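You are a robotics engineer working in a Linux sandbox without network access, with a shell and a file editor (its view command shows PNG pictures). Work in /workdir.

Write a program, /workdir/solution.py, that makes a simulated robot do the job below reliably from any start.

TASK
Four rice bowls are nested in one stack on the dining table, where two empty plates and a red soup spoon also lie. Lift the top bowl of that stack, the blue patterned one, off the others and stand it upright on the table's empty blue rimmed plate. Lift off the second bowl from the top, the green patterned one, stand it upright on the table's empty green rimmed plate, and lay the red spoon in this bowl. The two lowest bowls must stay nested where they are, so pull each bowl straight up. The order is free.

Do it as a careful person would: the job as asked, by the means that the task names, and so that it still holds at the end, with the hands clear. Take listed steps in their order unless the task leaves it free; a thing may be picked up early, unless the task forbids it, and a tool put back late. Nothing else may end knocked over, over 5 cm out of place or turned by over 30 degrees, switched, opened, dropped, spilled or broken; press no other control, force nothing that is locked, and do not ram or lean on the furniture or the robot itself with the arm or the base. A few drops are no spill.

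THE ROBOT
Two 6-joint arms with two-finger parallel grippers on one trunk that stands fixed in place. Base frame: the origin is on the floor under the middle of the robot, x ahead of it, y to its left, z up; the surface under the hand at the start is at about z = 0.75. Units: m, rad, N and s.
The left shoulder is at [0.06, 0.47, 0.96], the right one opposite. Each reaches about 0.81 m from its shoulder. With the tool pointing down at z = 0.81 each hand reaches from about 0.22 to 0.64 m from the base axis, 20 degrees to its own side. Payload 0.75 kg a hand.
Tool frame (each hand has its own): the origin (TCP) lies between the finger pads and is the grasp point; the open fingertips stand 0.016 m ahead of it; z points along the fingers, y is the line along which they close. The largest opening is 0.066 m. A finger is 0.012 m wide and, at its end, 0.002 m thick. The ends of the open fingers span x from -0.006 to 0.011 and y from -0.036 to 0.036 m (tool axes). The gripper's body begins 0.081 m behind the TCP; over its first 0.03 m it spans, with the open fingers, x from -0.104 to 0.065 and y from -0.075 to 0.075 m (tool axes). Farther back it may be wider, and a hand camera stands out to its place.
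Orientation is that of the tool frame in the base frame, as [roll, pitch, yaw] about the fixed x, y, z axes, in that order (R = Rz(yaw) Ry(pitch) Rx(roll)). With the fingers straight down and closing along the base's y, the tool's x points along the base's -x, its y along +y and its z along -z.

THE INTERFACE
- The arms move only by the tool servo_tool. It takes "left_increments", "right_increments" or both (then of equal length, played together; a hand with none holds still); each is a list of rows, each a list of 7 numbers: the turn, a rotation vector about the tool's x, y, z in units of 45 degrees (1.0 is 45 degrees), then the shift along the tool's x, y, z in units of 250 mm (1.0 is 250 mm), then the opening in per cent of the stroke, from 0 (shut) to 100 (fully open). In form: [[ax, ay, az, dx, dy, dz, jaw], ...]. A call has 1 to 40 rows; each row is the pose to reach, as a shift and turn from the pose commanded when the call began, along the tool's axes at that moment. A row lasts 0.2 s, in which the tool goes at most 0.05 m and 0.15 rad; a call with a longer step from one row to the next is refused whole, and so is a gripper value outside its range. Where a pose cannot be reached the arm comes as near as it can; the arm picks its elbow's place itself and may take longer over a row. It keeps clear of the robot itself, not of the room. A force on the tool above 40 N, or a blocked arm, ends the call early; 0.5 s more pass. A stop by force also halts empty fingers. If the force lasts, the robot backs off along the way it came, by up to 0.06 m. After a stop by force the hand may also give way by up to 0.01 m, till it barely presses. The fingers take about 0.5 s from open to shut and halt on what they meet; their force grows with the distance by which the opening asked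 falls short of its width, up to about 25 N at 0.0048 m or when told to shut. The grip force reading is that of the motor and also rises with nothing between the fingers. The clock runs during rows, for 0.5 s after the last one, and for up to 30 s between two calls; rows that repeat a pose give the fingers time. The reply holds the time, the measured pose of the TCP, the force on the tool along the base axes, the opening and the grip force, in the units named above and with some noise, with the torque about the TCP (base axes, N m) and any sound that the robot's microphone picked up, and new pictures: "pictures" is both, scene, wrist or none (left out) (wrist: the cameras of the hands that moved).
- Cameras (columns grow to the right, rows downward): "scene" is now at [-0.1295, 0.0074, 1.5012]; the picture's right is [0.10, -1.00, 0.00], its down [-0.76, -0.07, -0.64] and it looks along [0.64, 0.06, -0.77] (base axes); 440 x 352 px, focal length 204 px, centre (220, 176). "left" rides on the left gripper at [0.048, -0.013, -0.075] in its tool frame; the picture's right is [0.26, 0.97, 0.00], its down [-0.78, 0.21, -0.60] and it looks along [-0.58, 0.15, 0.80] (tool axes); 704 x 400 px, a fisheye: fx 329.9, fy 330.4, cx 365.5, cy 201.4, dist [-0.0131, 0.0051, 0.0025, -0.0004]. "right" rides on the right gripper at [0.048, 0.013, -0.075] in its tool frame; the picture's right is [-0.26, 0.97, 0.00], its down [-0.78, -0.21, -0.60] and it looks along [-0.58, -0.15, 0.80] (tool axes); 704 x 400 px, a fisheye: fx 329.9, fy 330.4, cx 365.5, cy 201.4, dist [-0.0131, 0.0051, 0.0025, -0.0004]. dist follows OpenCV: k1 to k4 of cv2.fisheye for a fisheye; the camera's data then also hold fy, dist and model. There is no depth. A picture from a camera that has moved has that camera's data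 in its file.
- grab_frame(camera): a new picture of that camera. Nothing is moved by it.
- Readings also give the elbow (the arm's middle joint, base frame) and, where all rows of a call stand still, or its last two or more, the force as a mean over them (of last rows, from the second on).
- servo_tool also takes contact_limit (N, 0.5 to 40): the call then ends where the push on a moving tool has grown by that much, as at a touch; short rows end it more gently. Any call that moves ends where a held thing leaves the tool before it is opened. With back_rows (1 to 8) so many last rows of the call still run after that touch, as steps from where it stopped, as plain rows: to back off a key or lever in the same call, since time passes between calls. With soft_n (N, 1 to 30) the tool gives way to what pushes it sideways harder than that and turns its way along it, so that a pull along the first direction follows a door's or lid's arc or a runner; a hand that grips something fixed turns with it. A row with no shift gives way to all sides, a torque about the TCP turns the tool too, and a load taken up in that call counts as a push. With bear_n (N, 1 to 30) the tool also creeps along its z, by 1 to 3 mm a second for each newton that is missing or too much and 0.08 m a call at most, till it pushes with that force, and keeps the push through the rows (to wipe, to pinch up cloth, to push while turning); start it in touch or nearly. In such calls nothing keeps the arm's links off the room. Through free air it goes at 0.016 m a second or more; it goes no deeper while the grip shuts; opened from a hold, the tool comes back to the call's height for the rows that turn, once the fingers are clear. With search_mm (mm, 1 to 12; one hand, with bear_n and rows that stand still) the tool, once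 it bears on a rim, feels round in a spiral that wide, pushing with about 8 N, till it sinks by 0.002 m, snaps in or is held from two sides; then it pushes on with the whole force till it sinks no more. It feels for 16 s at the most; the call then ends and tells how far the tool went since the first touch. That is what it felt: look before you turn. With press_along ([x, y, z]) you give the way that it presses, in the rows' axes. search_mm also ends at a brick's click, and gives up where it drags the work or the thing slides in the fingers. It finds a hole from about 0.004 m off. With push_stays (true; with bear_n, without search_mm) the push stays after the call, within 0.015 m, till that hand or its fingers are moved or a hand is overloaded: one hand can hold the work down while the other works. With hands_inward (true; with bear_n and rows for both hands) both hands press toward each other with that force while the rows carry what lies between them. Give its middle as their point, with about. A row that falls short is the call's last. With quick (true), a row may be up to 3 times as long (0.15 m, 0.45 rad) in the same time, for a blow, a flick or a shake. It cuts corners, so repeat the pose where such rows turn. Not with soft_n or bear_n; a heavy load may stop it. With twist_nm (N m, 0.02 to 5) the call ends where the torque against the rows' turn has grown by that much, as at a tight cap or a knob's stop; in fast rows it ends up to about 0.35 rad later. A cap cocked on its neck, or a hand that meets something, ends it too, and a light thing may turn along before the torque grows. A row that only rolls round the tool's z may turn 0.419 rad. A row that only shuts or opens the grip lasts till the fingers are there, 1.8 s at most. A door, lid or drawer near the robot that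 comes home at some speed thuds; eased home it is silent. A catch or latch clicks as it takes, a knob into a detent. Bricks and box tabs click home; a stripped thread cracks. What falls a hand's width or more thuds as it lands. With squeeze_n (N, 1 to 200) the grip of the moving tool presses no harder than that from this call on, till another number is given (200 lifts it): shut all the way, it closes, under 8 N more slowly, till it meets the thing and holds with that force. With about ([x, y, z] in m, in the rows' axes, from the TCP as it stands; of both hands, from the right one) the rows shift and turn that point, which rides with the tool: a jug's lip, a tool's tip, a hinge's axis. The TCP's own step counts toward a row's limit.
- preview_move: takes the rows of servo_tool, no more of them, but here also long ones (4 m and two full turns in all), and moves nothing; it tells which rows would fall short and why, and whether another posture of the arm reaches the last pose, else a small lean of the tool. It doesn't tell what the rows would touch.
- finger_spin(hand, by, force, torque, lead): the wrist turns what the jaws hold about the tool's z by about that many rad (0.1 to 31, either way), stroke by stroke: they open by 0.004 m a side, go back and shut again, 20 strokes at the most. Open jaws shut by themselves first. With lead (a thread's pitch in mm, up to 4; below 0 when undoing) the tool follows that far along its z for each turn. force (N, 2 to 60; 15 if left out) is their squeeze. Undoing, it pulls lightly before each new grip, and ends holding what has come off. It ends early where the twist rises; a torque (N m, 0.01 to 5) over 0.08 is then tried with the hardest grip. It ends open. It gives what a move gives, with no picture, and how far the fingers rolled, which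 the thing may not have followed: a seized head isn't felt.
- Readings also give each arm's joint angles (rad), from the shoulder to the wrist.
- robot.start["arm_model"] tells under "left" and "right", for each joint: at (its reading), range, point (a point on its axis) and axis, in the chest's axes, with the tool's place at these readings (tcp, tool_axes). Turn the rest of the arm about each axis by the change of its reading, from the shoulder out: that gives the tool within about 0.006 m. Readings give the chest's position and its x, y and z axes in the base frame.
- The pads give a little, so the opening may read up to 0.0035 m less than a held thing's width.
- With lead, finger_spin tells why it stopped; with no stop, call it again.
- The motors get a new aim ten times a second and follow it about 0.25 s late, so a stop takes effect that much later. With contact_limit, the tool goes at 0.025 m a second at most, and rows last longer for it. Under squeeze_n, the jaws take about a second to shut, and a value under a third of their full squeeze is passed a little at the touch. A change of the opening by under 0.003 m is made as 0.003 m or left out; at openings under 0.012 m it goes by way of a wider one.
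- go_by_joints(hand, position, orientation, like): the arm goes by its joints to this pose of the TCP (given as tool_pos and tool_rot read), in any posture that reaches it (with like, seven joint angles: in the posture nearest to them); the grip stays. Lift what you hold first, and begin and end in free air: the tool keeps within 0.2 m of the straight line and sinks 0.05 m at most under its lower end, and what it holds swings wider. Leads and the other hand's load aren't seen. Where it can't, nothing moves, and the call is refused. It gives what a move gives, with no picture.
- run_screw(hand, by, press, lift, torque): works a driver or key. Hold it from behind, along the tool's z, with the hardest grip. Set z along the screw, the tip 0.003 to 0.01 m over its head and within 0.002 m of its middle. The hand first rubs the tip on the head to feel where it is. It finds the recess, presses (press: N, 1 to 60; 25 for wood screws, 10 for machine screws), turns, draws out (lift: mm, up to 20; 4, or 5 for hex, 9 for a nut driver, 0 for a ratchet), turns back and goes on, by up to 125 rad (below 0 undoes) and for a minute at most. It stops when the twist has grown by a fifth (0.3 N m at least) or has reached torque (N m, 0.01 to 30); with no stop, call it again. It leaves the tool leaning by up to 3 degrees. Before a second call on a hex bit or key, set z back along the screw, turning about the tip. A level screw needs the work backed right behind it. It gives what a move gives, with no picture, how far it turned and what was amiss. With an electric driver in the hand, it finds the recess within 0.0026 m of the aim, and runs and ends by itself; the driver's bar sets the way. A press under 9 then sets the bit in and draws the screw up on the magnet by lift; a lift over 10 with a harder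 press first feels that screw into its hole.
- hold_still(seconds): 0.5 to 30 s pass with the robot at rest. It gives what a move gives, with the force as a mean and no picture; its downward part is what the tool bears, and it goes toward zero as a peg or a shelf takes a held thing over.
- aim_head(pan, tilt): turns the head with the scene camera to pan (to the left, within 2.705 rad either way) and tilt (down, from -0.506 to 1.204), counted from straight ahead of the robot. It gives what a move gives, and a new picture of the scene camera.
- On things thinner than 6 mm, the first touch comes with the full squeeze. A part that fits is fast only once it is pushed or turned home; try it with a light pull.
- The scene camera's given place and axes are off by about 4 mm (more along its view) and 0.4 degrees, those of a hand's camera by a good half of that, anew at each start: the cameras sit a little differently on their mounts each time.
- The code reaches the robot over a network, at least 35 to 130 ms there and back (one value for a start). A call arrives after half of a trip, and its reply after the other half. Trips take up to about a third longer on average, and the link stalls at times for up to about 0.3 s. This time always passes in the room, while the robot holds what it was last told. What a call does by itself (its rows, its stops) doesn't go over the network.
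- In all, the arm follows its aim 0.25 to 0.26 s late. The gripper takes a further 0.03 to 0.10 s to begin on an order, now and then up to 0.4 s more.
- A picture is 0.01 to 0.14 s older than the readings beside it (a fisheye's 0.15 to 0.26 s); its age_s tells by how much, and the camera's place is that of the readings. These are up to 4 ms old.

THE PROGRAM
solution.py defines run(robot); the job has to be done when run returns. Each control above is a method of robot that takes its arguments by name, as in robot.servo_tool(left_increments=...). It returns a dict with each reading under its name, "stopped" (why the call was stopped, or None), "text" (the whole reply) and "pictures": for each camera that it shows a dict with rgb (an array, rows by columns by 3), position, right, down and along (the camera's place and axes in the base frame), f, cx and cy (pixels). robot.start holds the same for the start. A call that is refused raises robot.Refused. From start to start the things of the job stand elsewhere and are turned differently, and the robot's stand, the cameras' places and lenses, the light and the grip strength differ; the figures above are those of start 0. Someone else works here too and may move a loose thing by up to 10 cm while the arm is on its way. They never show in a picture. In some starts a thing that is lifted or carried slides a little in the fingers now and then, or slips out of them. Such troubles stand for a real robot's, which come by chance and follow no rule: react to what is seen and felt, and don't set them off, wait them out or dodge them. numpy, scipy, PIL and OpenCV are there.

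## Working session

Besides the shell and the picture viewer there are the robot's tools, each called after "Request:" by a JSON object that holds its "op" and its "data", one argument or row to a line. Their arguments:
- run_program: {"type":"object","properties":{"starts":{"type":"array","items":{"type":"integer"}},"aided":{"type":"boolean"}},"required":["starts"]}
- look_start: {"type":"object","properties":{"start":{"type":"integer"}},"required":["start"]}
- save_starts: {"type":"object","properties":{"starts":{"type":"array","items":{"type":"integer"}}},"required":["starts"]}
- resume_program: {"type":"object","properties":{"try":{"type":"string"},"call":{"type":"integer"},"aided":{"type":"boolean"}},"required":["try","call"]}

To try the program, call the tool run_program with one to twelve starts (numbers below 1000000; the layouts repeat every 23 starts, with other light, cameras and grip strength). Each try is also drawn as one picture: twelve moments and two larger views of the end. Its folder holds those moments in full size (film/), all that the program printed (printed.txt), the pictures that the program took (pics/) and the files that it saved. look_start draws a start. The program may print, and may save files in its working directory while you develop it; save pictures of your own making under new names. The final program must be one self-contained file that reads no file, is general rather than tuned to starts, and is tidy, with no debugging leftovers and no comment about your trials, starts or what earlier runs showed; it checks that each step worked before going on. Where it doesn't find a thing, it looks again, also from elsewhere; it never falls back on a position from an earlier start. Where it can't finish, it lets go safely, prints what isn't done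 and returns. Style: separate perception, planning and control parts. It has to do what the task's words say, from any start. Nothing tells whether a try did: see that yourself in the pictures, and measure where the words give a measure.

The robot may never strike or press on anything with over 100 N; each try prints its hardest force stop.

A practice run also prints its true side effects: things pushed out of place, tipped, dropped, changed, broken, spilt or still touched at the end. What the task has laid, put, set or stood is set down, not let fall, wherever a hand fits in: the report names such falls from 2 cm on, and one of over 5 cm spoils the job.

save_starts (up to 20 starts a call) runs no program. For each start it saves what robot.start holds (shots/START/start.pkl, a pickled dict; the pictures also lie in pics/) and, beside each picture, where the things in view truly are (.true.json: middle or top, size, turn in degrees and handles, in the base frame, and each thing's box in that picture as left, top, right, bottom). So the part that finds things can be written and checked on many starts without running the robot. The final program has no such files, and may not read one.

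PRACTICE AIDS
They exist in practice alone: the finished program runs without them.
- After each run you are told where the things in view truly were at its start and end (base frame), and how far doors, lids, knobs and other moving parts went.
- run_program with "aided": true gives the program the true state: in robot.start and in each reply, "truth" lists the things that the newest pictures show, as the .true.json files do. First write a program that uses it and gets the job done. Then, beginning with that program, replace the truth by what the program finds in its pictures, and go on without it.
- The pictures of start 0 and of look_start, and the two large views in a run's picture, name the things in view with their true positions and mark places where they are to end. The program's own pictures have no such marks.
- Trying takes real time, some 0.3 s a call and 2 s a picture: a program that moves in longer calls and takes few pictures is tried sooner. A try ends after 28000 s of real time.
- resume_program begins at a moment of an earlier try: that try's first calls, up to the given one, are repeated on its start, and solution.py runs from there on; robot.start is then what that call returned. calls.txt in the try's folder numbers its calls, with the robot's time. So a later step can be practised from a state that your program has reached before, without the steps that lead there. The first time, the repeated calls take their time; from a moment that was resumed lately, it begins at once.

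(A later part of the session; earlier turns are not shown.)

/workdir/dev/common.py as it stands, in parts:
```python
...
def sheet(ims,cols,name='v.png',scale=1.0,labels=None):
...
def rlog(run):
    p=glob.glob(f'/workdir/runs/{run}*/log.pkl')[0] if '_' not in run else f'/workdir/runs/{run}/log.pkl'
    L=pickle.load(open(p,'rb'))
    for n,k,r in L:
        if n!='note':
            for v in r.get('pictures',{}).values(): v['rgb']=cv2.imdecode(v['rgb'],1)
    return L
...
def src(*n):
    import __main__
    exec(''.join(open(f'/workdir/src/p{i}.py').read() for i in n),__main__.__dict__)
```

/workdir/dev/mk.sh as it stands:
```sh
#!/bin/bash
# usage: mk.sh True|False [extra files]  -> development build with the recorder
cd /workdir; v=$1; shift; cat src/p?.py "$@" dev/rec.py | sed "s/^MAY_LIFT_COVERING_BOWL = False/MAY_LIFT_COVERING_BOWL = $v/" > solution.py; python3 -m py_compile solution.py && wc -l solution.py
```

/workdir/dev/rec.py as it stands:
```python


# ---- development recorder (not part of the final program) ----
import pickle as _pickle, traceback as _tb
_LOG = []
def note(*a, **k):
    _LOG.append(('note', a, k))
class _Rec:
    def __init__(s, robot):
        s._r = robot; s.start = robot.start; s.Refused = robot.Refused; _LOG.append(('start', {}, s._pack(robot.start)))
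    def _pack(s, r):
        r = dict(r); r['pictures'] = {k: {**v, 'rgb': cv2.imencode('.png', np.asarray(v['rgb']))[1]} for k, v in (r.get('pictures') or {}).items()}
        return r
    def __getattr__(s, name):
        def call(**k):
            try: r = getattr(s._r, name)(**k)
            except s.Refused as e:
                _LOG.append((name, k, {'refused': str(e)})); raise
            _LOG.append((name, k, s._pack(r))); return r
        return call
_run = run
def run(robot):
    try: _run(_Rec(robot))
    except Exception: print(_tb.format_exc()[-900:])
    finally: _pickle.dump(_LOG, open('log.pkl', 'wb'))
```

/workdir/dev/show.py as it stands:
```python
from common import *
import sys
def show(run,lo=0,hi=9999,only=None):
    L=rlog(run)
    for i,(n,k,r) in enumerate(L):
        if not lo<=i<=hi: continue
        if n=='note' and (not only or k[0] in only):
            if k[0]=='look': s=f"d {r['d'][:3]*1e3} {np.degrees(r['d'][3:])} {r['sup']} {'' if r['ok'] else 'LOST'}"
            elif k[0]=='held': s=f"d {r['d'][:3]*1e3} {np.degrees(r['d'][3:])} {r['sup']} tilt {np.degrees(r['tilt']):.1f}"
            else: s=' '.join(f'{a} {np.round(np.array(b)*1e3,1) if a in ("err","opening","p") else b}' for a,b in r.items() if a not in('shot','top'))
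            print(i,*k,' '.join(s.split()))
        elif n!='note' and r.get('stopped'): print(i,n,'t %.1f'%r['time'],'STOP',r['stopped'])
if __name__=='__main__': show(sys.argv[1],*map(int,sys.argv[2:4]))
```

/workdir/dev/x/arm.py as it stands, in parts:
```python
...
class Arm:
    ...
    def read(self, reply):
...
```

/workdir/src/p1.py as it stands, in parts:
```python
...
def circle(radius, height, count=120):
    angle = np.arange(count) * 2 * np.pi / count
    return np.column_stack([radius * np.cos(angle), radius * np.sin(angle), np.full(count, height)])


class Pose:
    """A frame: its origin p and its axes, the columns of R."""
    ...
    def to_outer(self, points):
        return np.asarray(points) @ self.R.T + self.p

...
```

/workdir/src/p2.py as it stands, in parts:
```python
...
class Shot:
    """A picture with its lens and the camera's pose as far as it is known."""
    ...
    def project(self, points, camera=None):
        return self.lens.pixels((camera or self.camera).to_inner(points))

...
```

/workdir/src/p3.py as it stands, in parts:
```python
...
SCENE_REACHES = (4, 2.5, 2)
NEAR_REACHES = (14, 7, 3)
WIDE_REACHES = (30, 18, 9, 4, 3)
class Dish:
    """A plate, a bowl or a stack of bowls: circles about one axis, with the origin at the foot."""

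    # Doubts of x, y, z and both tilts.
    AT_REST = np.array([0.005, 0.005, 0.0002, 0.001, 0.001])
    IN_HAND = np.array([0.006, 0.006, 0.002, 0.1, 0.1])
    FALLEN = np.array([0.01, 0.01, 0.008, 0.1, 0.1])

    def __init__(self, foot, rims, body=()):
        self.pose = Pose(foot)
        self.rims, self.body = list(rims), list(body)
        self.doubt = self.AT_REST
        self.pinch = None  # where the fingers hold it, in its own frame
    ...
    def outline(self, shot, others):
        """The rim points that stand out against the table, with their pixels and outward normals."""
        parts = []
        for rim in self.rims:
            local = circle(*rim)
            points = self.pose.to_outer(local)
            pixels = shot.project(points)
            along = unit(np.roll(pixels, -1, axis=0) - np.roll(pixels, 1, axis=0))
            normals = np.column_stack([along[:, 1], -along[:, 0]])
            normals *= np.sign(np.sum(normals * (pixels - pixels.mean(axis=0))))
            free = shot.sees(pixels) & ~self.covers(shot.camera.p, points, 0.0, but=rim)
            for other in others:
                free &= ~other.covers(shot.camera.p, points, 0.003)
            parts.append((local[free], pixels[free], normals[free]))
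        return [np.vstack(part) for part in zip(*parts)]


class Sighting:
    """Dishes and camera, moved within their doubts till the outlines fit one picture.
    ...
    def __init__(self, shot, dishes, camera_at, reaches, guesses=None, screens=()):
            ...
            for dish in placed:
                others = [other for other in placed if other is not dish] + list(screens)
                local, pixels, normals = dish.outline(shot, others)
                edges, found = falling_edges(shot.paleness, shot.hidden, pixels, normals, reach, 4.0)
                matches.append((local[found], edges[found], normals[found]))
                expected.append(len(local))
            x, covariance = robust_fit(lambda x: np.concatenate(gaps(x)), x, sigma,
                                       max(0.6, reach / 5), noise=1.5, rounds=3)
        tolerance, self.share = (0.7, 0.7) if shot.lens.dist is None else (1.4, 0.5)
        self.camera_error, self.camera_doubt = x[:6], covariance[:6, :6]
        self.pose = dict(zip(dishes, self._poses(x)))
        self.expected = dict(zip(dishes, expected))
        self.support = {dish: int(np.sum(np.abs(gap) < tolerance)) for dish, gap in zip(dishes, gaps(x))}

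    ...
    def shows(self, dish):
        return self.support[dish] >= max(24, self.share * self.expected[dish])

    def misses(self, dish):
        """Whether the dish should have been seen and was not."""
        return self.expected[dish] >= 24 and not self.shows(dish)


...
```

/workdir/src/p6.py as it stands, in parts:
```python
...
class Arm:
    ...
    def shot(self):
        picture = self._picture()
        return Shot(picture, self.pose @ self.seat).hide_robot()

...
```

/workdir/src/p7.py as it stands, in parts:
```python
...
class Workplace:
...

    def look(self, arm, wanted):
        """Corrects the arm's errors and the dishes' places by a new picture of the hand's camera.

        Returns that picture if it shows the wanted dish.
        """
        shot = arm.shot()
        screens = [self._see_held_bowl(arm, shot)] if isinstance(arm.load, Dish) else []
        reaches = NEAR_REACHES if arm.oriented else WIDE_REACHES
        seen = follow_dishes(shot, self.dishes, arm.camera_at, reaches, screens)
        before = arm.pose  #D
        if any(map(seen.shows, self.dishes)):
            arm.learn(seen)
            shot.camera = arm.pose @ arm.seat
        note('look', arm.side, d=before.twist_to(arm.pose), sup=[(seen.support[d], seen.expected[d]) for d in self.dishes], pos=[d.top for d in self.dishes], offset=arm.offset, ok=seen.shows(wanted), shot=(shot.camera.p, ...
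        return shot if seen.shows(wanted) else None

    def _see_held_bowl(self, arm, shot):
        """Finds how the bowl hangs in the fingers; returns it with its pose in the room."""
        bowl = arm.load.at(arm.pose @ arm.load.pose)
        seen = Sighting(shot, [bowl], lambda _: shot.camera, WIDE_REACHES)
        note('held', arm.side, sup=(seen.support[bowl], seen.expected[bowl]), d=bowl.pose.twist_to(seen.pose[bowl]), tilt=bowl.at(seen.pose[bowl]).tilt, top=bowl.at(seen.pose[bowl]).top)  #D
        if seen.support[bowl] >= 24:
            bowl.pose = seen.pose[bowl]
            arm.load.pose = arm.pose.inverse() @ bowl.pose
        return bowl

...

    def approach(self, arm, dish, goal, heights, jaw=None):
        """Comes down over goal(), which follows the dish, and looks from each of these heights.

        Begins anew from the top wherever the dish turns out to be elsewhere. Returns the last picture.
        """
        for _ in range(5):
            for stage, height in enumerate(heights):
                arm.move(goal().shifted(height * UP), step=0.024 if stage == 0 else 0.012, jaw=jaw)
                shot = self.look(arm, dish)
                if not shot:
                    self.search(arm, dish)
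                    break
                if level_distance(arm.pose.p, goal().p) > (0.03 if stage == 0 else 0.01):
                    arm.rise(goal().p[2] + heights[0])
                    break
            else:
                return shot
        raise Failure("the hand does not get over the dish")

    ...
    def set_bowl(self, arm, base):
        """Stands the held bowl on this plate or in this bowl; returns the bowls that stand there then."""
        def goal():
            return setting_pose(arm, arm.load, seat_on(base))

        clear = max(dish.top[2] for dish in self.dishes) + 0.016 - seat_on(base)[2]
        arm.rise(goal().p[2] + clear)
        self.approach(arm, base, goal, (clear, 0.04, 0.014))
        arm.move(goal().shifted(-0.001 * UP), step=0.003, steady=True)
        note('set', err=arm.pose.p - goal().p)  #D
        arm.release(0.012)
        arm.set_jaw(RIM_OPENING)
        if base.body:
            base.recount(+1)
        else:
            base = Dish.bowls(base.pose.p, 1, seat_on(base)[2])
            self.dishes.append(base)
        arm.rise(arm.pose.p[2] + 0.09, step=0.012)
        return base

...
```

Request:
{"op": "run_program", "data": {
  "starts": [0]
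}}

```text
start 0: the program ran to its end; ended at 79 s after 65 calls; force stops 0; side effects: guest bowl blue is still touched; picture: runs/015_start0/film.png
truly, at the start (base frame, m): blue flower rice bowl middle [0.42, 0.01, 0.81], turned 90.0 degrees; blue rimmed side plate middle [0.415, -0.155, 0.761], turned 90.0 degrees; green flower rice bowl middle [0.42, 0.01, 0.789], turned 90.0 degrees; green rimmed side plate middle [0.415, 0.18, 0.761], turned 90.0 degrees; melamine soup spoon middle [0.571, 0.14, 0.763], turned -90.0 degrees; red blessing rice bowl middle [0.42, 0.01, 0.8], turned 90.0 degrees; brown blessing rice bowl middle [0.42, 0.01, 0.779], turned 90.0 degrees; china soup spoon middle [0.428, -0.26, 0.763], turned -180.0 degrees; gas can lock lever middle [0.607, -0.082, 0.803], slid to 0.0 (shut 0.0, open 0.025); cassette stove knob middle [0.609, -0.14, 0.79], turned to 0.0 degrees (shut 0.0, open 160.0); red lacquer chopstick middle [0.47, 0.296, 0.753], turned -180.0 degrees; red lacquer chopstick middle [0.47, 0.31, 0.753], turned -180.0 degrees; green sauce dish middle [0.55, -0.29, 0.76], turned 90.0 degrees; clay hot pot middle [0.75, 0.02, 0.89], turned -180.0 degrees
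truly, at the end (base frame, m): blue flower rice bowl middle [0.306, -0.311, 0.97], turned 126.0 degrees; blue rimmed side plate middle [0.415, -0.155, 0.761], turned 90.0 degrees; green flower rice bowl middle [0.419, 0.008, 0.789], turned 88.0 degrees; green rimmed side plate middle [0.415, 0.18, 0.761], turned 90.0 degrees; melamine soup spoon middle [0.571, 0.14, 0.763], turned -90.0 degrees; red blessing rice bowl middle [0.419, 0.008, 0.8], turned 88.0 degrees; brown blessing rice bowl middle [0.419, 0.008, 0.779], turned 88.0 degrees; china soup spoon middle [0.428, -0.26, 0.763], turned -180.0 degrees; red lacquer chopstick middle [0.47, 0.31, 0.753], turned -180.0 degrees; red lacquer chopstick middle [0.47, 0.296, 0.753], turned -180.0 degrees; bamboo chopstick middle [0.47, -0.49, 0.753], turned -180.0 degrees; bamboo chopstick middle [0.47, -0.504, 0.753], turned -180.0 degrees; china soup spoon middle [0.428, 0.54, 0.763], turned -180.0 degrees; green sauce dish middle [0.55, -0.29, 0.76], turned 90.0 degrees; brown sauce dish middle [0.55, 0.51, 0.76], turned 90.0 degrees; cassette stove knob middle [0.609, -0.14, 0.79], turned to 0.0 degrees (shut 0.0, open 160.0)
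truly, parts that move: gas can lock lever slides from 0 (shut) to 25 (open) mm: 0 at the start, 0 to 0 on the way, 0 at the end; cassette stove knob turns from 0 (shut) to 160 (open) degrees: 0 at the start, 0 to 0 on the way, 0 at the end
Stopped: the hand does not get over the dish.
```

```bash
cd /workdir/dev; python3 show.py 015
```

```text
6 look left d [-1.4 -1.6 5.3] [-0.6 -0.4 0.5] [(34, 34), (2, 6), (97, 101)]
7 plate green 
12 look right d [-5.8 1. 4.7] [-0.3 0.7 0.7] [(45, 45), (102, 106), (1, 13)]
13 plate blue 
16 look right d [ 2.4 1.8 -0.7] [-0.3 -0. 0.2] [(69, 73), (57, 57), (22, 26)]
19 bands ['blue', 'red', 'green', 'brown'] 
23 look right d [ 0.8 0.1 -0.2] [-0.2 -0.3 0.1] [(82, 85), (80, 80), (0, 0)]
26 look right d [-0.3 -0.2 0.6] [ 0.1 -0. -0.1] [(76, 76), (76, 77), (0, 0)]
29 look right d [-0. 0.1 0.1] [ 0.1 -0.1 -0. ] [(71, 71), (75, 77), (0, 0)]
32 look right d [ 0. -0. -0.3] [ 0. -0. -0.] [(68, 70), (69, 73), (0, 0)]
34 pinch err [-1.1 -0.4 -1.4]
37 shut err [-1.2 0.7 -2.3] opening 5.2
42 held right d [-2.2 -4.1 -3.6] [-1.7 3.1 0. ] (24, 28) tilt 2.9
43 look right d [-0.8 -0.4 -0. ] [-0.1 0.1 0.1] [(0, 0), (28, 28), (0, 0)]
46 held right d [-0. -0.1 -0.1] [-0.5 -0.6 -0. ] (23, 25) tilt 0.8
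47 look right d [0. 0. 0.] [0. 0. 0.] [(0, 0), (22, 22), (0, 0)] LOST
48 search 
51 held right d [ 7.8 -3.7 3.3] [-2.5 -6.1 0. ] (11, 31) tilt 6.7
52 look right d [0.4 0. 1. ] [ 0.1 -0.1 -0. ] [(0, 0), (41, 41), (0, 0)]
55 held right d [-0.1 -0.1 -0.2] [0.1 0.3 0. ] (25, 29) tilt 0.3
56 look right d [-0.3 -0.3 -0.1] [-0. 0. 0.] [(0, 0), (28, 28), (0, 0)]
59 held right d [-0.2 -0. 0. ] [-0.6 -0.6 -0. ] (23, 25) tilt 0.7
60 look right d [0. 0. 0.] [0. 0. 0.] [(0, 0), (22, 22), (0, 0)] LOST
61 search 
64 held right d [ 9.1 -3.9 3.9] [-2.4 -7. 0. ] (10, 29) tilt 7.3
65 look right d [0.3 0.4 1.4] [ 0.1 -0.2 0. ] [(0, 0), (40, 42), (0, 0)]
68 held right d [ 0.1 0. -0.2] [0.4 0.4 0. ] (28, 35) tilt 0.3
69 look right d [-0.3 -0.4 -0.5] [-0.1 0.1 0. ] [(0, 0), (28, 28), (0, 0)]
72 held right d [-0.2 -0.1 0. ] [-1. -1.2 0. ] (23, 26) tilt 1.6
73 look right d [0. 0. 0.] [0. 0. 0.] [(0, 0), (23, 23), (0, 0)] LOST
74 search 
77 held right d [ 9.2 -3.9 4. ] [-2.3 -7. -0. ] (11, 33) tilt 7.2
78 look right d [0.3 0.3 0.4] [ 0.1 -0.1 0. ] [(0, 0), (41, 41), (0, 0)]
81 held right d [-0. -0. -0.1] [-0.1 0. 0. ] (30, 36) tilt 0.2
82 look right d [-0.4 -0.2 -0.5] [-0.1 0.1 0. ] [(0, 0), (28, 28), (0, 0)]
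85 held right d [-0.2 0. -0. ] [-0.8 -0.9 -0. ] (24, 26) tilt 1.4
86 look right d [0. 0. 0.] [0. 0. 0.] [(0, 0), (23, 23), (0, 0)] LOST
87 search 
90 held right d [ 8.6 -3.9 3.7] [-2.6 -6.8 -0. ] (11, 35) tilt 8.3
91 look right d [ 0.4 0.2 -0.4] [ 0. 0. -0.] [(0, 0), (41, 41), (0, 0)]
94 held right d [ 0.1 0.1 -0.1] [0.4 0.5 0. ] (27, 31) tilt 0.4
95 look right d [-0.1 -0.3 0.2] [-0. 0. -0.] [(0, 0), (28, 28), (0, 0)]
98 held right d [-0.2 0. 0. ] [-0.6 -0.7 0. ] (22, 27) tilt 0.5
99 look right d [0. 0. 0.] [0. 0. 0.] [(0, 0), (22, 22), (0, 0)] LOST
100 search 
103 held right d [ 9.2 -4.2 4.1] [-2.9 -7.6 0. ] (11, 38) tilt 8.0
104 look right d [0.2 0.3 0. ] [ 0.1 -0. -0. ] [(0, 0), (41, 41), (0, 0)]
```

```bash
cd /workdir/dev; cat > pic.py <<'E'
from common import *
import sys
src(0,1,2,3)
def frame(L,i):
    """picture at or before log index i, with the fitted dishes of the following look note"""
    j=i
    while L[j][0]=='note' or not L[j][2].get('pictures'): j-=1
    pic=list(L[j][2]['pictures'].values())[0]; im=pic['rgb'].copy()
    if L[i][0]=='note' and 'dishes' in L[i][2]:
        r=L[i][2]; shot=Shot(pic,Pose(*r['shot']))
        for p,R,rims in r['dishes']:
            for q in shot.project(Pose(p,R).to_outer(circle(*rims[-1],40))): cv2.circle(im,tuple(int(v) for v in np.clip(np.round(q*8),-9e4,9e4)),10,(255,0,255),-1,cv2.LINE_AA,3)
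    return im
if __name__=='__main__':
    ims=[];lab=[]
    for a in sys.argv[3:]:
        run,idx=a.split(':'); L=rlog(run)
        for i in idx.split(','): ims.append(frame(L,int(i))); lab.append(run+':'+i)
    sheet(ims,int(sys.argv[1]),scale=float(sys.argv[2]),labels=lab)
E
python3 pic.py 3 .62 015:12,19,32,43,47,52
```

```text
(no output)
```

View /workdir/dev/v.png

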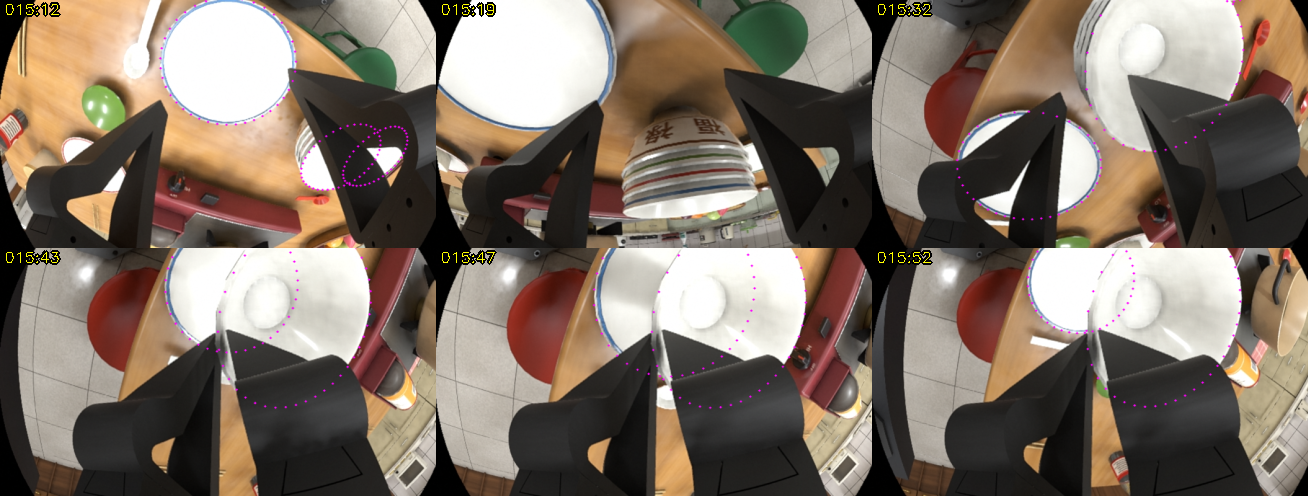

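```bash
cd /workdir; python3 - <<'E'
s=open('src/p3.py').read()
s=s.replace("local = circle(*rim)","local = circle(*rim, 180)")
s=s.replace("tolerance, self.share = (0.7, 0.7) if shot.lens.dist is None else (1.4, 0.5)","tolerance, self.share, self.least = (0.7, 0.7, 60) if shot.lens.dist is None else (1.4, 0.5, 22)")
s=s.replace("max(24, self.share","max(self.least, self.share").replace("self.expected[dish] >= 24 and","self.expected[dish] >= 1.3 * self.least and")
open('src/p3.py','w').write(s)
s=open('src/p7.py').read()
s=s.replace('''    def look(self, arm, wanted):
        """Corrects the arm's errors and the dishes' places by a new picture of the hand's camera.

        Returns that picture if it shows the wanted dish.
        """''','''    def look(self, arm, wanted, may_hide=False):
        """Corrects the arm's errors and the dishes' places by a new picture of the hand's camera.

        Returns that picture if it shows the wanted dish, or, with may_hide, could not have shown it.
        """''')
s=s.replace("return shot if seen.shows(wanted) else None","return shot if seen.shows(wanted) or (may_hide and not seen.misses(wanted)) else None")
s=s.replace("shot = self.look(arm, dish)\n                if not shot","shot = self.look(arm, dish, may_hide=stage > 0)\n                if not shot")
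s=s.replace('''        seen = Sighting(shot, [bowl], lambda _: shot.camera, WIDE_REACHES)
''','''        fits = (Sighting(shot, [bowl], lambda _: shot.camera, reaches) for reaches in (SCENE_REACHES, NEAR_REACHES, WIDE_REACHES))
        seen = max(fits, key=lambda fit: fit.support[bowl])
''').replace("if seen.support[bowl] >= 24:","if seen.shows(bowl):")
open('src/p7.py','w').write(s)
E
dev/mk.sh True
```

```text
1058 solution.py
```

Request:
{"op": "run_program", "data": {
  "starts": [0]
}}

```text
start 0: the program ran to its end; ended at 103 s after 84 calls; force stops 0; side effects: guest bowl red was pushed out of place; guest bowl red is still touched; guest bowl red was to be left alone; picture: runs/016_start0/film.png
truly, at the start (base frame, m): blue flower rice bowl middle [0.42, 0.01, 0.81], turned 90.0 degrees; blue rimmed side plate middle [0.415, -0.155, 0.761], turned 90.0 degrees; green flower rice bowl middle [0.42, 0.01, 0.789], turned 90.0 degrees; green rimmed side plate middle [0.415, 0.18, 0.761], turned 90.0 degrees; melamine soup spoon middle [0.571, 0.14, 0.763], turned -90.0 degrees; red blessing rice bowl middle [0.42, 0.01, 0.8], turned 90.0 degrees; brown blessing rice bowl middle [0.42, 0.01, 0.779], turned 90.0 degrees; china soup spoon middle [0.428, -0.26, 0.763], turned -180.0 degrees; gas can lock lever middle [0.607, -0.082, 0.803], slid to 0.0 (shut 0.0, open 0.025); cassette stove knob middle [0.609, -0.14, 0.79], turned to 0.0 degrees (shut 0.0, open 160.0); red lacquer chopstick middle [0.47, 0.296, 0.753], turned -180.0 degrees; red lacquer chopstick middle [0.47, 0.31, 0.753], turned -180.0 degrees; green sauce dish middle [0.55, -0.29, 0.76], turned 90.0 degrees; clay hot pot middle [0.75, 0.02, 0.89], turned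 -180.0 degrees
truly, at the end (base frame, m): blue flower rice bowl middle [0.418, -0.155, 0.784], turned 74.0 degrees; blue rimmed side plate middle [0.415, -0.155, 0.761], turned 90.0 degrees; green flower rice bowl middle [0.424, 0.0, 0.789], turned 76.0 degrees; green rimmed side plate middle [0.415, 0.18, 0.761], turned 90.0 degrees; melamine soup spoon middle [0.571, 0.14, 0.763], turned -90.0 degrees; red blessing rice bowl middle [0.312, -0.316, 0.97], turned 114.0 degrees; brown blessing rice bowl middle [0.424, 0.0, 0.779], turned 76.0 degrees; china soup spoon middle [0.428, -0.26, 0.763], turned -180.0 degrees; red lacquer chopstick middle [0.47, 0.31, 0.753], turned -180.0 degrees; red lacquer chopstick middle [0.47, 0.296, 0.753], turned -180.0 degrees; bamboo chopstick middle [0.47, -0.49, 0.753], turned -180.0 degrees; bamboo chopstick middle [0.47, -0.504, 0.753], turned -180.0 degrees; china soup spoon middle [0.428, 0.54, 0.763], turned -180.0 degrees; green sauce dish middle [0.55, -0.29, 0.76], turned 90.0 degrees; brown sauce dish middle [0.55, 0.51, 0.76], turned 90.0 degrees; cassette stove knob middle [0.609, -0.14, 0.79], turned to 0.0 degrees (shut 0.0, open 160.0)
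truly, parts that move: gas can lock lever slides from 0 (shut) to 25 (open) mm: 0 at the start, 0 to 0 on the way, 0 at the end; cassette stove knob turns from 0 (shut) to 160 (open) degrees: 0 at the start, 0 to 0 on the way, 0 at the end
Stopped: the hand does not get over the dish.
```

```bash
cd /workdir/dev; python3 show.py 016 34 | grep -v "look.*[0-9])\]$"
```

```text
34 pinch err [ 0.3 -0.4 -0.2]
37 shut err [-0.5 0.9 -1. ] opening 4.7
42 held right d [-1.2 -4.2 -3.2] [-1. 3. -0.] (39, 43) tilt 2.2
46 held right d [ 0.3 -0.2 -0.1] [-0.8 -0.6 0. ] (34, 36) tilt 1.1
50 held right d [-2.5 -0.4 0.9] [1.4 0.1 0. ] (47, 53) tilt 1.4
53 set err [ 0.3 -1.5 1.6]
72 pinch err [-0.1 -1.3 -0.3]
75 shut err [-0.4 -1.1 -1.7] opening 3.4
80 held right d [-0.6 -9.6 -3.7] [-0.8 3.2 -0. ] (36, 42) tilt 3.0
81 look right d [-0.3 -0.5 0.1] [-0.1 0. 0. ] [(0, 0), (41, 41), (0, 0), (0, 0)] LOST
82 search 
85 held right d [-0.2 0.1 -0.2] [0.1 0.1 0. ] (46, 50) tilt 2.9
86 look right d [0.3 0.3 0.7] [ 0.1 -0.1 0. ] [(0, 0), (54, 54), (0, 0), (0, 0)] LOST
90 held right d [-1.2 -0.5 0.6] [ 0.6 -0.3 -0. ] (42, 44) tilt 0.6
91 look right d [-1.7 0.9 -0.4] [-0.1 0.1 0.2] [(0, 0), (42, 42), (0, 0), (0, 0)] LOST
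92 search 
95 held right d [-0.3 0.1 -0.1] [-0.1 -0. 0. ] (25, 36) tilt 0.3
96 look right d [0.3 0.3 0.4] [ 0.1 -0.1 0. ] [(0, 0), (59, 59), (0, 0), (0, 0)] LOST
100 held right d [ 0.1 -0.1 0.1] [0.5 0.2 0. ] (36, 40) tilt 0.8
101 look right d [-1.1 0.4 -0.1] [-0.1 0. 0.2] [(0, 0), (43, 43), (0, 0), (0, 0)] LOST
102 search 
105 held right d [-0.4 0.1 -0.1] [-0.2 -0.2 -0. ] (28, 38) tilt 0.2
106 look right d [0.3 0.3 0.6] [ 0.1 -0.1 0. ] [(0, 0), (57, 57), (0, 0), (0, 0)] LOST
110 held right d [-0. -0.1 0. ] [ 0.2 0. -0. ] (42, 46) tilt 0.5
111 look right d [-0.9 0.5 0. ] [-0. 0. 0.2] [(0, 0), (43, 44), (0, 0), (0, 0)] LOST
112 search 
115 held right d [-0.2 0. -0.1] [-0.6 -0.4 -0. ] (28, 39) tilt 0.6
116 look right d [ 0.4 0.1 -0.2] [ 0. -0. -0.] [(0, 0), (58, 58), (0, 0), (0, 0)] LOST
120 held right d [ 0.1 -0.1 0.1] [ 0.4 0.1 -0. ] (42, 48) tilt 0.4
121 look right d [-0.5 0. 0.2] [-0. 0. 0.1] [(0, 0), (43, 43), (0, 0), (0, 0)] LOST
122 search 
125 held right d [-0.2 0.1 -0. ] [-0. -0.1 0. ] (28, 41) tilt 0.6
126 look right d [0.2 0.2 0.4] [ 0.1 -0.1 -0. ] [(0, 0), (57, 57), (0, 0), (0, 0)] LOST
```

```bash
cd /workdir; python3 - <<'E'
s=open('src/p7.py').read()
s=s.replace("def approach(self, arm, dish, goal, heights, jaw=None):","def approach(self, arm, dish, goal, heights, jaw=None, may_hide=False):")
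s=s.replace("may_hide=stage > 0)","may_hide or stage > 0)")
s=s.replace("self.approach(arm, base, goal, (clear, 0.04, 0.014))","self.approach(arm, base, goal, (clear, 0.04, 0.014), may_hide=bool(base.body))")
open('src/p7.py','w').write(s)
s=open('src/p3.py').read()
s=s.replace("AT_REST = np.array([0.005, 0.005,","AT_REST = np.array([0.003, 0.003,")
open('src/p3.py','w').write(s)
E
dev/mk.sh True
```

```text
1058 solution.py
```

Request:
{"op": "run_program", "data": {
  "starts": [1,2,3,4,5,6]
}}

```text
start 1: the program ran to its end; ended at 149 s after 126 calls; force stops 0; side effects: guest bowl green is still touched; picture: runs/017_start1/film.png
truly, at the start (base frame, m): blue flower rice bowl middle [0.47, 0.06, 0.81], turned 90.0 degrees; blue rimmed side plate middle [0.465, -0.105, 0.761], turned 90.0 degrees; green flower rice bowl middle [0.47, 0.06, 0.789], turned 90.0 degrees; green rimmed side plate middle [0.441, 0.248, 0.761], turned 89.0 degrees; melamine soup spoon middle [0.594, 0.074, 0.763], turned 174.0 degrees; red blessing rice bowl middle [0.47, 0.06, 0.8], turned 90.0 degrees; brown blessing rice bowl middle [0.47, 0.06, 0.779], turned 90.0 degrees; red lacquer chopstick middle [0.52, 0.346, 0.753], turned -180.0 degrees; red lacquer chopstick middle [0.52, 0.36, 0.753], turned -180.0 degrees; china soup spoon middle [0.478, -0.21, 0.763], turned -180.0 degrees; gas can lock lever middle [0.657, -0.032, 0.803], slid to 0.0 (shut 0.0, open 0.025); china soup spoon middle [0.478, 0.59, 0.763], turned -180.0 degrees; brown sauce dish middle [0.6, 0.56, 0.76], turned 90.0 degrees; clay hot pot middle [0.8, 0.07, 0.89], turned 180.0 degrees
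truly, at the end (base frame, m): blue flower rice bowl middle [0.466, -0.103, 0.784], turned 65.0 degrees; blue rimmed side plate middle [0.465, -0.105, 0.761], turned 90.0 degrees; green flower rice bowl middle [0.303, 0.307, 0.978], turned 20.0 degrees; green rimmed side plate middle [0.441, 0.248, 0.761], turned 89.0 degrees; melamine soup spoon middle [0.594, 0.074, 0.763], turned 174.0 degrees; red blessing rice bowl middle [0.466, -0.103, 0.794], turned 65.0 degrees; brown blessing rice bowl middle [0.469, 0.052, 0.779], turned 66.0 degrees; red lacquer chopstick middle [0.52, 0.346, 0.753], turned -180.0 degrees; red lacquer chopstick middle [0.52, 0.36, 0.753], turned -180.0 degrees; bamboo chopstick middle [0.52, -0.44, 0.753], turned -180.0 degrees; bamboo chopstick middle [0.52, -0.454, 0.753], turned -180.0 degrees; china soup spoon middle [0.478, -0.21, 0.763], turned -180.0 degrees; china soup spoon middle [0.478, 0.59, 0.763], turned -180.0 degrees; green sauce dish middle [0.6, -0.24, 0.76], turned 90.0 degrees
truly, parts that move: gas can lock lever slides from 0 (shut) to 25 (open) mm: 0 at the start, 0 to 0 on the way, 0 at the end; cassette stove knob turns from 0 (shut) to 160 (open) degrees: 0 at the start, 0 to 0 on the way, 0 at the end
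Stopped: the hand does not get over the dish.

start 2: the program ran to its end; ended at 180 s after 144 calls; force stops 0; side effects: none; picture: runs/017_start2/film.png
truly, at the start (base frame, m): blue flower rice bowl middle [0.42, 0.01, 0.81], turned 90.0 degrees; blue rimmed side plate middle [0.415, -0.155, 0.761], turned 90.0 degrees; green flower rice bowl middle [0.42, 0.01, 0.789], turned 90.0 degrees; green rimmed side plate middle [0.415, 0.18, 0.761], turned 90.0 degrees; melamine soup spoon middle [0.542, 0.058, 0.763], turned -87.0 degrees; red blessing rice bowl middle [0.42, 0.01, 0.8], turned 90.0 degrees; brown blessing rice bowl middle [0.42, 0.01, 0.779], turned 90.0 degrees; red lacquer chopstick middle [0.47, 0.296, 0.753], turned -180.0 degrees; red lacquer chopstick middle [0.47, 0.31, 0.753], turned -180.0 degrees; china soup spoon middle [0.428, -0.26, 0.763], turned -180.0 degrees; gas can lock lever middle [0.607, -0.082, 0.803], slid to 0.0 (shut 0.0, open 0.025); cassette stove knob middle [0.609, -0.14, 0.79], turned to 0.0 degrees (shut 0.0, open 160.0); green sauce dish middle [0.55, -0.29, 0.76], turned 90.0 degrees; clay hot pot middle [0.75, 0.02, 0.89], turned 180.0 degrees; china soup spoon middle [0.428, 0.54, 0.763], turned -180.0 degrees; brown sauce dish middle [0.55, 0.51, 0.76], turned 90.0 degrees
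truly, at the end (base frame, m): blue flower rice bowl middle [0.425, -0.155, 0.784], turned 63.0 degrees; blue rimmed side plate middle [0.415, -0.155, 0.761], turned 90.0 degrees; green flower rice bowl middle [0.416, 0.179, 0.784], turned 74.0 degrees; green rimmed side plate middle [0.415, 0.18, 0.761], turned 90.0 degrees; melamine soup spoon middle [0.542, 0.058, 0.763], turned -87.0 degrees; red blessing rice bowl middle [0.428, -0.005, 0.789], turned 76.0 degrees; brown blessing rice bowl middle [0.428, -0.005, 0.779], turned 76.0 degrees; china soup spoon middle [0.428, -0.26, 0.763], turned -180.0 degrees; red lacquer chopstick middle [0.47, 0.31, 0.753], turned -180.0 degrees; red lacquer chopstick middle [0.47, 0.296, 0.753], turned -180.0 degrees; bamboo chopstick middle [0.47, -0.49, 0.753], turned -180.0 degrees; bamboo chopstick middle [0.47, -0.504, 0.753], turned -180.0 degrees; china soup spoon middle [0.428, 0.54, 0.763], turned -180.0 degrees; green sauce dish middle [0.55, -0.29, 0.76], turned 90.0 degrees; brown sauce dish middle [0.55, 0.51, 0.76], turned 90.0 degrees; cassette stove knob middle [0.609, -0.14, 0.79], turned to 0.0 degrees (shut 0.0, open 160.0)
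truly, parts that move: gas can lock lever slides from 0 (shut) to 25 (open) mm: 0 at the start, 0 to 0 on the way, 0 at the end; cassette stove knob turns from 0 (shut) to 160 (open) degrees: 0 at the start, 0 to 0 on the way, 0 at the end

start 3: the program ran to its end; ended at 172 s after 127 calls; force stops 0; side effects: none; picture: runs/017_start3/film.png
truly, at the start (base frame, m): blue flower rice bowl middle [0.37, 0.01, 0.81], turned 90.0 degrees; blue rimmed side plate middle [0.365, -0.155, 0.761], turned 90.0 degrees; green flower rice bowl middle [0.37, 0.01, 0.789], turned 90.0 degrees; green rimmed side plate middle [0.355, 0.196, 0.761], turned 87.0 degrees; melamine soup spoon middle [0.511, 0.11, 0.763], turned 106.0 degrees; red blessing rice bowl middle [0.37, 0.01, 0.8], turned 90.0 degrees; brown blessing rice bowl middle [0.37, 0.01, 0.779], turned 90.0 degrees; china soup spoon middle [0.378, -0.26, 0.763], turned -180.0 degrees; gas can lock lever middle [0.557, -0.082, 0.803], slid to 0.0 (shut 0.0, open 0.025); cassette stove knob middle [0.559, -0.14, 0.79], turned to 0.0 degrees (shut 0.0, open 160.0); green sauce dish middle [0.5, -0.29, 0.76], turned 90.0 degrees; red lacquer chopstick middle [0.42, 0.296, 0.753], turned -180.0 degrees; red lacquer chopstick middle [0.42, 0.31, 0.753], turned -180.0 degrees; stove gas cartridge middle [0.705, -0.142, 0.855], turned -90.0 degrees; clay hot pot middle [0.7, 0.02, 0.89], turned 180.0 degrees
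truly, at the end (base frame, m): blue flower rice bowl middle [0.366, -0.157, 0.784], turned 68.0 degrees; blue rimmed side plate middle [0.365, -0.155, 0.761], turned 90.0 degrees; green flower rice bowl middle [0.351, 0.189, 0.784], turned 83.0 degrees; green rimmed side plate middle [0.355, 0.196, 0.761], turned 87.0 degrees; melamine soup spoon middle [0.511, 0.11, 0.763], turned 106.0 degrees; red blessing rice bowl middle [0.375, -0.001, 0.789], turned 78.0 degrees; brown blessing rice bowl middle [0.375, -0.001, 0.779], turned 78.0 degrees; china soup spoon middle [0.378, -0.26, 0.763], turned -180.0 degrees; red lacquer chopstick middle [0.42, 0.31, 0.753], turned -180.0 degrees; red lacquer chopstick middle [0.42, 0.296, 0.753], turned -180.0 degrees; bamboo chopstick middle [0.42, -0.49, 0.753], turned -180.0 degrees; bamboo chopstick middle [0.42, -0.504, 0.753], turned -180.0 degrees; green sauce dish middle [0.5, -0.29, 0.76], turned 90.0 degrees; china soup spoon middle [0.378, 0.54, 0.763], turned -180.0 degrees; brown sauce dish middle [0.5, 0.51, 0.76], turned 90.0 degrees; soy sauce cap middle [0.65, -0.52, 0.905], turned 110.0 degrees
truly, parts that move: gas can lock lever slides from 0 (shut) to 25 (open) mm: 0 at the start, 0 to 0 on the way, 0 at the end; cassette stove knob turns from 0 (shut) to 160 (open) degrees: 0 at the start, 0 to 0 on the way, 0 at the end

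start 4: the program ran to its end; ended at 88 s after 70 calls; force stops 0; side effects: guest bowl red tipped; guest bowl red was pushed out of place; guest bowl red was to be left alone; picture: runs/017_start4/film.png
truly, at the start (base frame, m): blue flower rice bowl middle [0.42, 0.01, 0.81], turned 90.0 degrees; blue rimmed side plate middle [0.439, -0.147, 0.761], turned 4.0 degrees; green flower rice bowl middle [0.42, 0.01, 0.789], turned 90.0 degrees; green rimmed side plate middle [0.415, 0.18, 0.761], turned 90.0 degrees; melamine soup spoon middle [0.561, 0.141, 0.763], turned -56.0 degrees; red blessing rice bowl middle [0.42, 0.01, 0.8], turned 90.0 degrees; brown blessing rice bowl middle [0.42, 0.01, 0.779], turned 90.0 degrees; china soup spoon middle [0.428, -0.26, 0.763], turned -180.0 degrees; gas can lock lever middle [0.607, -0.082, 0.803], slid to 0.0 (shut 0.0, open 0.025); cassette stove knob middle [0.609, -0.14, 0.79], turned to 0.0 degrees (shut 0.0, open 160.0); green sauce dish middle [0.55, -0.29, 0.76], turned 90.0 degrees; red lacquer chopstick middle [0.47, 0.296, 0.753], turned -180.0 degrees; red lacquer chopstick middle [0.47, 0.31, 0.753], turned -180.0 degrees; stove gas cartridge middle [0.755, -0.142, 0.855], turned -90.0 degrees
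truly, at the end (base frame, m): blue flower rice bowl middle [0.438, -0.145, 0.784], turned 69.0 degrees; blue rimmed side plate middle [0.439, -0.147, 0.761], turned 5.0 degrees; green flower rice bowl middle [0.424, 0.007, 0.789], turned 76.0 degrees; green rimmed side plate middle [0.415, 0.18, 0.761], turned 90.0 degrees; melamine soup spoon middle [0.561, 0.141, 0.763], turned -56.0 degrees; red blessing rice bowl middle [0.273, -0.257, 0.036], turned -168.0 degrees; brown blessing rice bowl middle [0.424, 0.007, 0.779], turned 76.0 degrees; red lacquer chopstick middle [0.47, 0.31, 0.753], turned -180.0 degrees; red lacquer chopstick middle [0.47, 0.296, 0.753], turned -180.0 degrees; china soup spoon middle [0.428, -0.26, 0.763], turned -180.0 degrees; bamboo chopstick middle [0.47, -0.49, 0.753], turned -180.0 degrees; china soup spoon middle [0.428, 0.54, 0.763], turned -180.0 degrees; bamboo chopstick middle [0.47, -0.504, 0.753], turned -180.0 degrees; green sauce dish middle [0.55, -0.29, 0.76], turned 90.0 degrees; brown sauce dish middle [0.55, 0.51, 0.76], turned 90.0 degrees; cassette stove knob middle [0.609, -0.14, 0.79], turned to 0.0 degrees (shut 0.0, open 160.0)
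truly, parts that move: gas can lock lever slides from 0 (shut) to 25 (open) mm: 0 at the start, 0 to 0 on the way, 0 at the end; cassette stove knob turns from 0 (shut) to 160 (open) degrees: 0 at the start, 0 to 0 on the way, 0 at the end
Stopped: the thing slipped from the right hand.

start 5: the program ran to its end; ended at 51 s after 35 calls; force stops 0; side effects: none; picture: runs/017_start5/film.png
truly, at the start (base frame, m): blue flower rice bowl middle [0.42, 0.01, 0.81], turned 90.0 degrees; blue rimmed side plate middle [0.415, -0.155, 0.761], turned 90.0 degrees; green flower rice bowl middle [0.42, 0.01, 0.789], turned 90.0 degrees; green rimmed side plate middle [0.447, 0.182, 0.761], turned 83.0 degrees; melamine soup spoon middle [0.535, 0.012, 0.763], turned -106.0 degrees; red blessing rice bowl middle [0.42, 0.01, 0.8], turned 90.0 degrees; brown blessing rice bowl middle [0.42, 0.01, 0.779], turned 90.0 degrees; red lacquer chopstick middle [0.47, 0.296, 0.753], turned -180.0 degrees; red lacquer chopstick middle [0.47, 0.31, 0.753], turned -180.0 degrees; china soup spoon middle [0.428, -0.26, 0.763], turned -180.0 degrees; gas can lock lever middle [0.607, -0.082, 0.803], slid to 0.0 (shut 0.0, open 0.025); cassette stove knob middle [0.609, -0.14, 0.79], turned to 0.0 degrees (shut 0.0, open 160.0)
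truly, at the end (base frame, m): blue flower rice bowl middle [0.421, 0.01, 0.81], turned 85.0 degrees; blue rimmed side plate middle [0.415, -0.155, 0.761], turned 90.0 degrees; green flower rice bowl middle [0.421, 0.01, 0.789], turned 85.0 degrees; green rimmed side plate middle [0.447, 0.182, 0.761], turned 83.0 degrees; melamine soup spoon middle [0.535, 0.012, 0.763], turned -106.0 degrees; red blessing rice bowl middle [0.421, 0.01, 0.8], turned 85.0 degrees; brown blessing rice bowl middle [0.421, 0.01, 0.779], turned 85.0 degrees; china soup spoon middle [0.428, -0.26, 0.763], turned -180.0 degrees; red lacquer chopstick middle [0.47, 0.31, 0.753], turned -180.0 degrees; red lacquer chopstick middle [0.47, 0.296, 0.753], turned -180.0 degrees; bamboo chopstick middle [0.47, -0.49, 0.753], turned -180.0 degrees; bamboo chopstick middle [0.47, -0.504, 0.753], turned -180.0 degrees; china soup spoon middle [0.428, 0.54, 0.763], turned -180.0 degrees; green sauce dish middle [0.55, -0.29, 0.76], turned 90.0 degrees; brown sauce dish middle [0.55, 0.51, 0.76], turned 90.0 degrees; cassette stove knob middle [0.609, -0.14, 0.79], turned to 0.0 degrees (shut 0.0, open 160.0)
truly, parts that move: gas can lock lever slides from 0 (shut) to 25 (open) mm: 0 at the start, 0 to 0 on the way, 0 at the end; cassette stove knob turns from 0 (shut) to 160 (open) degrees: 0 at the start, 0 to 0 on the way, 0 at the end
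Stopped: the thing slipped from the right hand.

start 6: the program ran to its end; ended at 185 s after 148 calls; force stops 0; side effects: guest bowl red was pushed out of place; guest bowl red is still touched; picture: runs/017_start6/film.png
truly, at the start (base frame, m): blue flower rice bowl middle [0.42, 0.06, 0.81], turned 89.0 degrees; blue rimmed side plate middle [0.415, -0.105, 0.761], turned 90.0 degrees; green flower rice bowl middle [0.42, 0.06, 0.789], turned 90.0 degrees; green rimmed side plate middle [0.415, 0.23, 0.761], turned 90.0 degrees; melamine soup spoon middle [0.553, 0.216, 0.763], turned 126.0 degrees; red blessing rice bowl middle [0.42, 0.06, 0.8], turned 90.0 degrees; brown blessing rice bowl middle [0.42, 0.06, 0.779], turned 90.0 degrees; china soup spoon middle [0.428, -0.21, 0.763], turned -180.0 degrees; gas can lock lever middle [0.607, -0.032, 0.803], slid to 0.0 (shut 0.0, open 0.025); cassette stove knob middle [0.609, -0.09, 0.79], turned to 0.0 degrees (shut 0.0, open 160.0); green sauce dish middle [0.55, -0.24, 0.76], turned 90.0 degrees; red lacquer chopstick middle [0.47, 0.346, 0.753], turned -180.0 degrees; red lacquer chopstick middle [0.47, 0.36, 0.753], turned -180.0 degrees; stove gas cartridge middle [0.755, -0.092, 0.855], turned -90.0 degrees; clay hot pot middle [0.75, 0.07, 0.89], turned 180.0 degrees
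truly, at the end (base frame, m): blue flower rice bowl middle [0.414, -0.106, 0.784], turned 68.0 degrees; blue rimmed side plate middle [0.415, -0.105, 0.761], turned 90.0 degrees; green flower rice bowl middle [0.414, 0.226, 0.784], turned 80.0 degrees; green rimmed side plate middle [0.415, 0.23, 0.761], turned 90.0 degrees; melamine soup spoon middle [0.553, 0.216, 0.763], turned 126.0 degrees; red blessing rice bowl middle [0.299, -0.318, 0.966], turned 114.0 degrees; brown blessing rice bowl middle [0.421, 0.053, 0.779], turned 68.0 degrees; red lacquer chopstick middle [0.47, 0.346, 0.753], turned -180.0 degrees; red lacquer chopstick middle [0.47, 0.36, 0.753], turned -180.0 degrees; bamboo chopstick middle [0.47, -0.44, 0.753], turned -180.0 degrees; bamboo chopstick middle [0.47, -0.454, 0.753], turned -180.0 degrees; china soup spoon middle [0.428, -0.21, 0.763], turned -180.0 degrees; green sauce dish middle [0.55, -0.24, 0.76], turned 90.0 degrees; china soup spoon middle [0.428, 0.59, 0.763], turned -180.0 degrees; brown sauce dish middle [0.55, 0.56, 0.76], turned 90.0 degrees; soy sauce cap middle [0.7, -0.47, 0.905], turned 110.0 degrees
truly, parts that move: gas can lock lever slides from 0 (shut) to 25 (open) mm: 0 at the start, 0 to 0 on the way, 0 at the end; cassette stove knob turns from 0 (shut) to 160 (open) degrees: 0 at the start, 0 to 0 on the way, 0 at the end
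Stopped: the hand does not get over the dish.
```

Request:
{"op": "run_program", "data": {
  "starts": [0]
}}

```text
start 0: the program ran to its end; ended at 175 s after 136 calls; force stops 0; side effects: none; picture: runs/018_start0/film.png
truly, at the start (base frame, m): blue flower rice bowl middle [0.42, 0.01, 0.81], turned 90.0 degrees; blue rimmed side plate middle [0.415, -0.155, 0.761], turned 90.0 degrees; green flower rice bowl middle [0.42, 0.01, 0.789], turned 90.0 degrees; green rimmed side plate middle [0.415, 0.18, 0.761], turned 90.0 degrees; melamine soup spoon middle [0.571, 0.14, 0.763], turned -90.0 degrees; red blessing rice bowl middle [0.42, 0.01, 0.8], turned 90.0 degrees; brown blessing rice bowl middle [0.42, 0.01, 0.779], turned 90.0 degrees; china soup spoon middle [0.428, -0.26, 0.763], turned -180.0 degrees; gas can lock lever middle [0.607, -0.082, 0.803], slid to 0.0 (shut 0.0, open 0.025); cassette stove knob middle [0.609, -0.14, 0.79], turned to 0.0 degrees (shut 0.0, open 160.0); red lacquer chopstick middle [0.47, 0.296, 0.753], turned -180.0 degrees; red lacquer chopstick middle [0.47, 0.31, 0.753], turned -180.0 degrees; green sauce dish middle [0.55, -0.29, 0.76], turned 90.0 degrees; clay hot pot middle [0.75, 0.02, 0.89], turned -180.0 degrees
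truly, at the end (base frame, m): blue flower rice bowl middle [0.416, -0.154, 0.784], turned 65.0 degrees; blue rimmed side plate middle [0.415, -0.155, 0.761], turned 90.0 degrees; green flower rice bowl middle [0.413, 0.177, 0.784], turned 77.0 degrees; green rimmed side plate middle [0.415, 0.18, 0.761], turned 90.0 degrees; melamine soup spoon middle [0.571, 0.14, 0.763], turned -90.0 degrees; red blessing rice bowl middle [0.422, 0.001, 0.789], turned 63.0 degrees; brown blessing rice bowl middle [0.422, 0.001, 0.779], turned 63.0 degrees; china soup spoon middle [0.428, -0.26, 0.763], turned -180.0 degrees; red lacquer chopstick middle [0.47, 0.31, 0.753], turned -180.0 degrees; red lacquer chopstick middle [0.47, 0.296, 0.753], turned -180.0 degrees; bamboo chopstick middle [0.47, -0.49, 0.753], turned -180.0 degrees; bamboo chopstick middle [0.47, -0.504, 0.753], turned -180.0 degrees; china soup spoon middle [0.428, 0.54, 0.763], turned -180.0 degrees; green sauce dish middle [0.55, -0.29, 0.76], turned 90.0 degrees; brown sauce dish middle [0.55, 0.51, 0.76], turned 90.0 degrees; cassette stove knob middle [0.609, -0.14, 0.79], turned to 0.0 degrees (shut 0.0, open 160.0)
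truly, parts that move: gas can lock lever slides from 0 (shut) to 25 (open) mm: 0 at the start, 0 to 0 on the way, 0 at the end; cassette stove knob turns from 0 (shut) to 160 (open) degrees: 0 at the start, 0 to 0 on the way, 0 at the end
```

```bash
cd /workdir/dev; python3 - <<'E'
from common import *
L=rlog('017_start2'); c=0
for n,k,r in L[1:]:
    if n!='note': c+=1
    elif k[0] in('shut','set'): print('call',c,k[0])
E
head -3 ../runs/017_start2/calls.txt | cut -c1-150
```

```text
call 25 shut
call 39 set
call 54 shut
call 63 set
call 80 shut
call 90 set
call 107 shut
call 136 set
1 2.6 s servo_tool
2 5.6 s servo_tool
3 6.8 s aim_head
```

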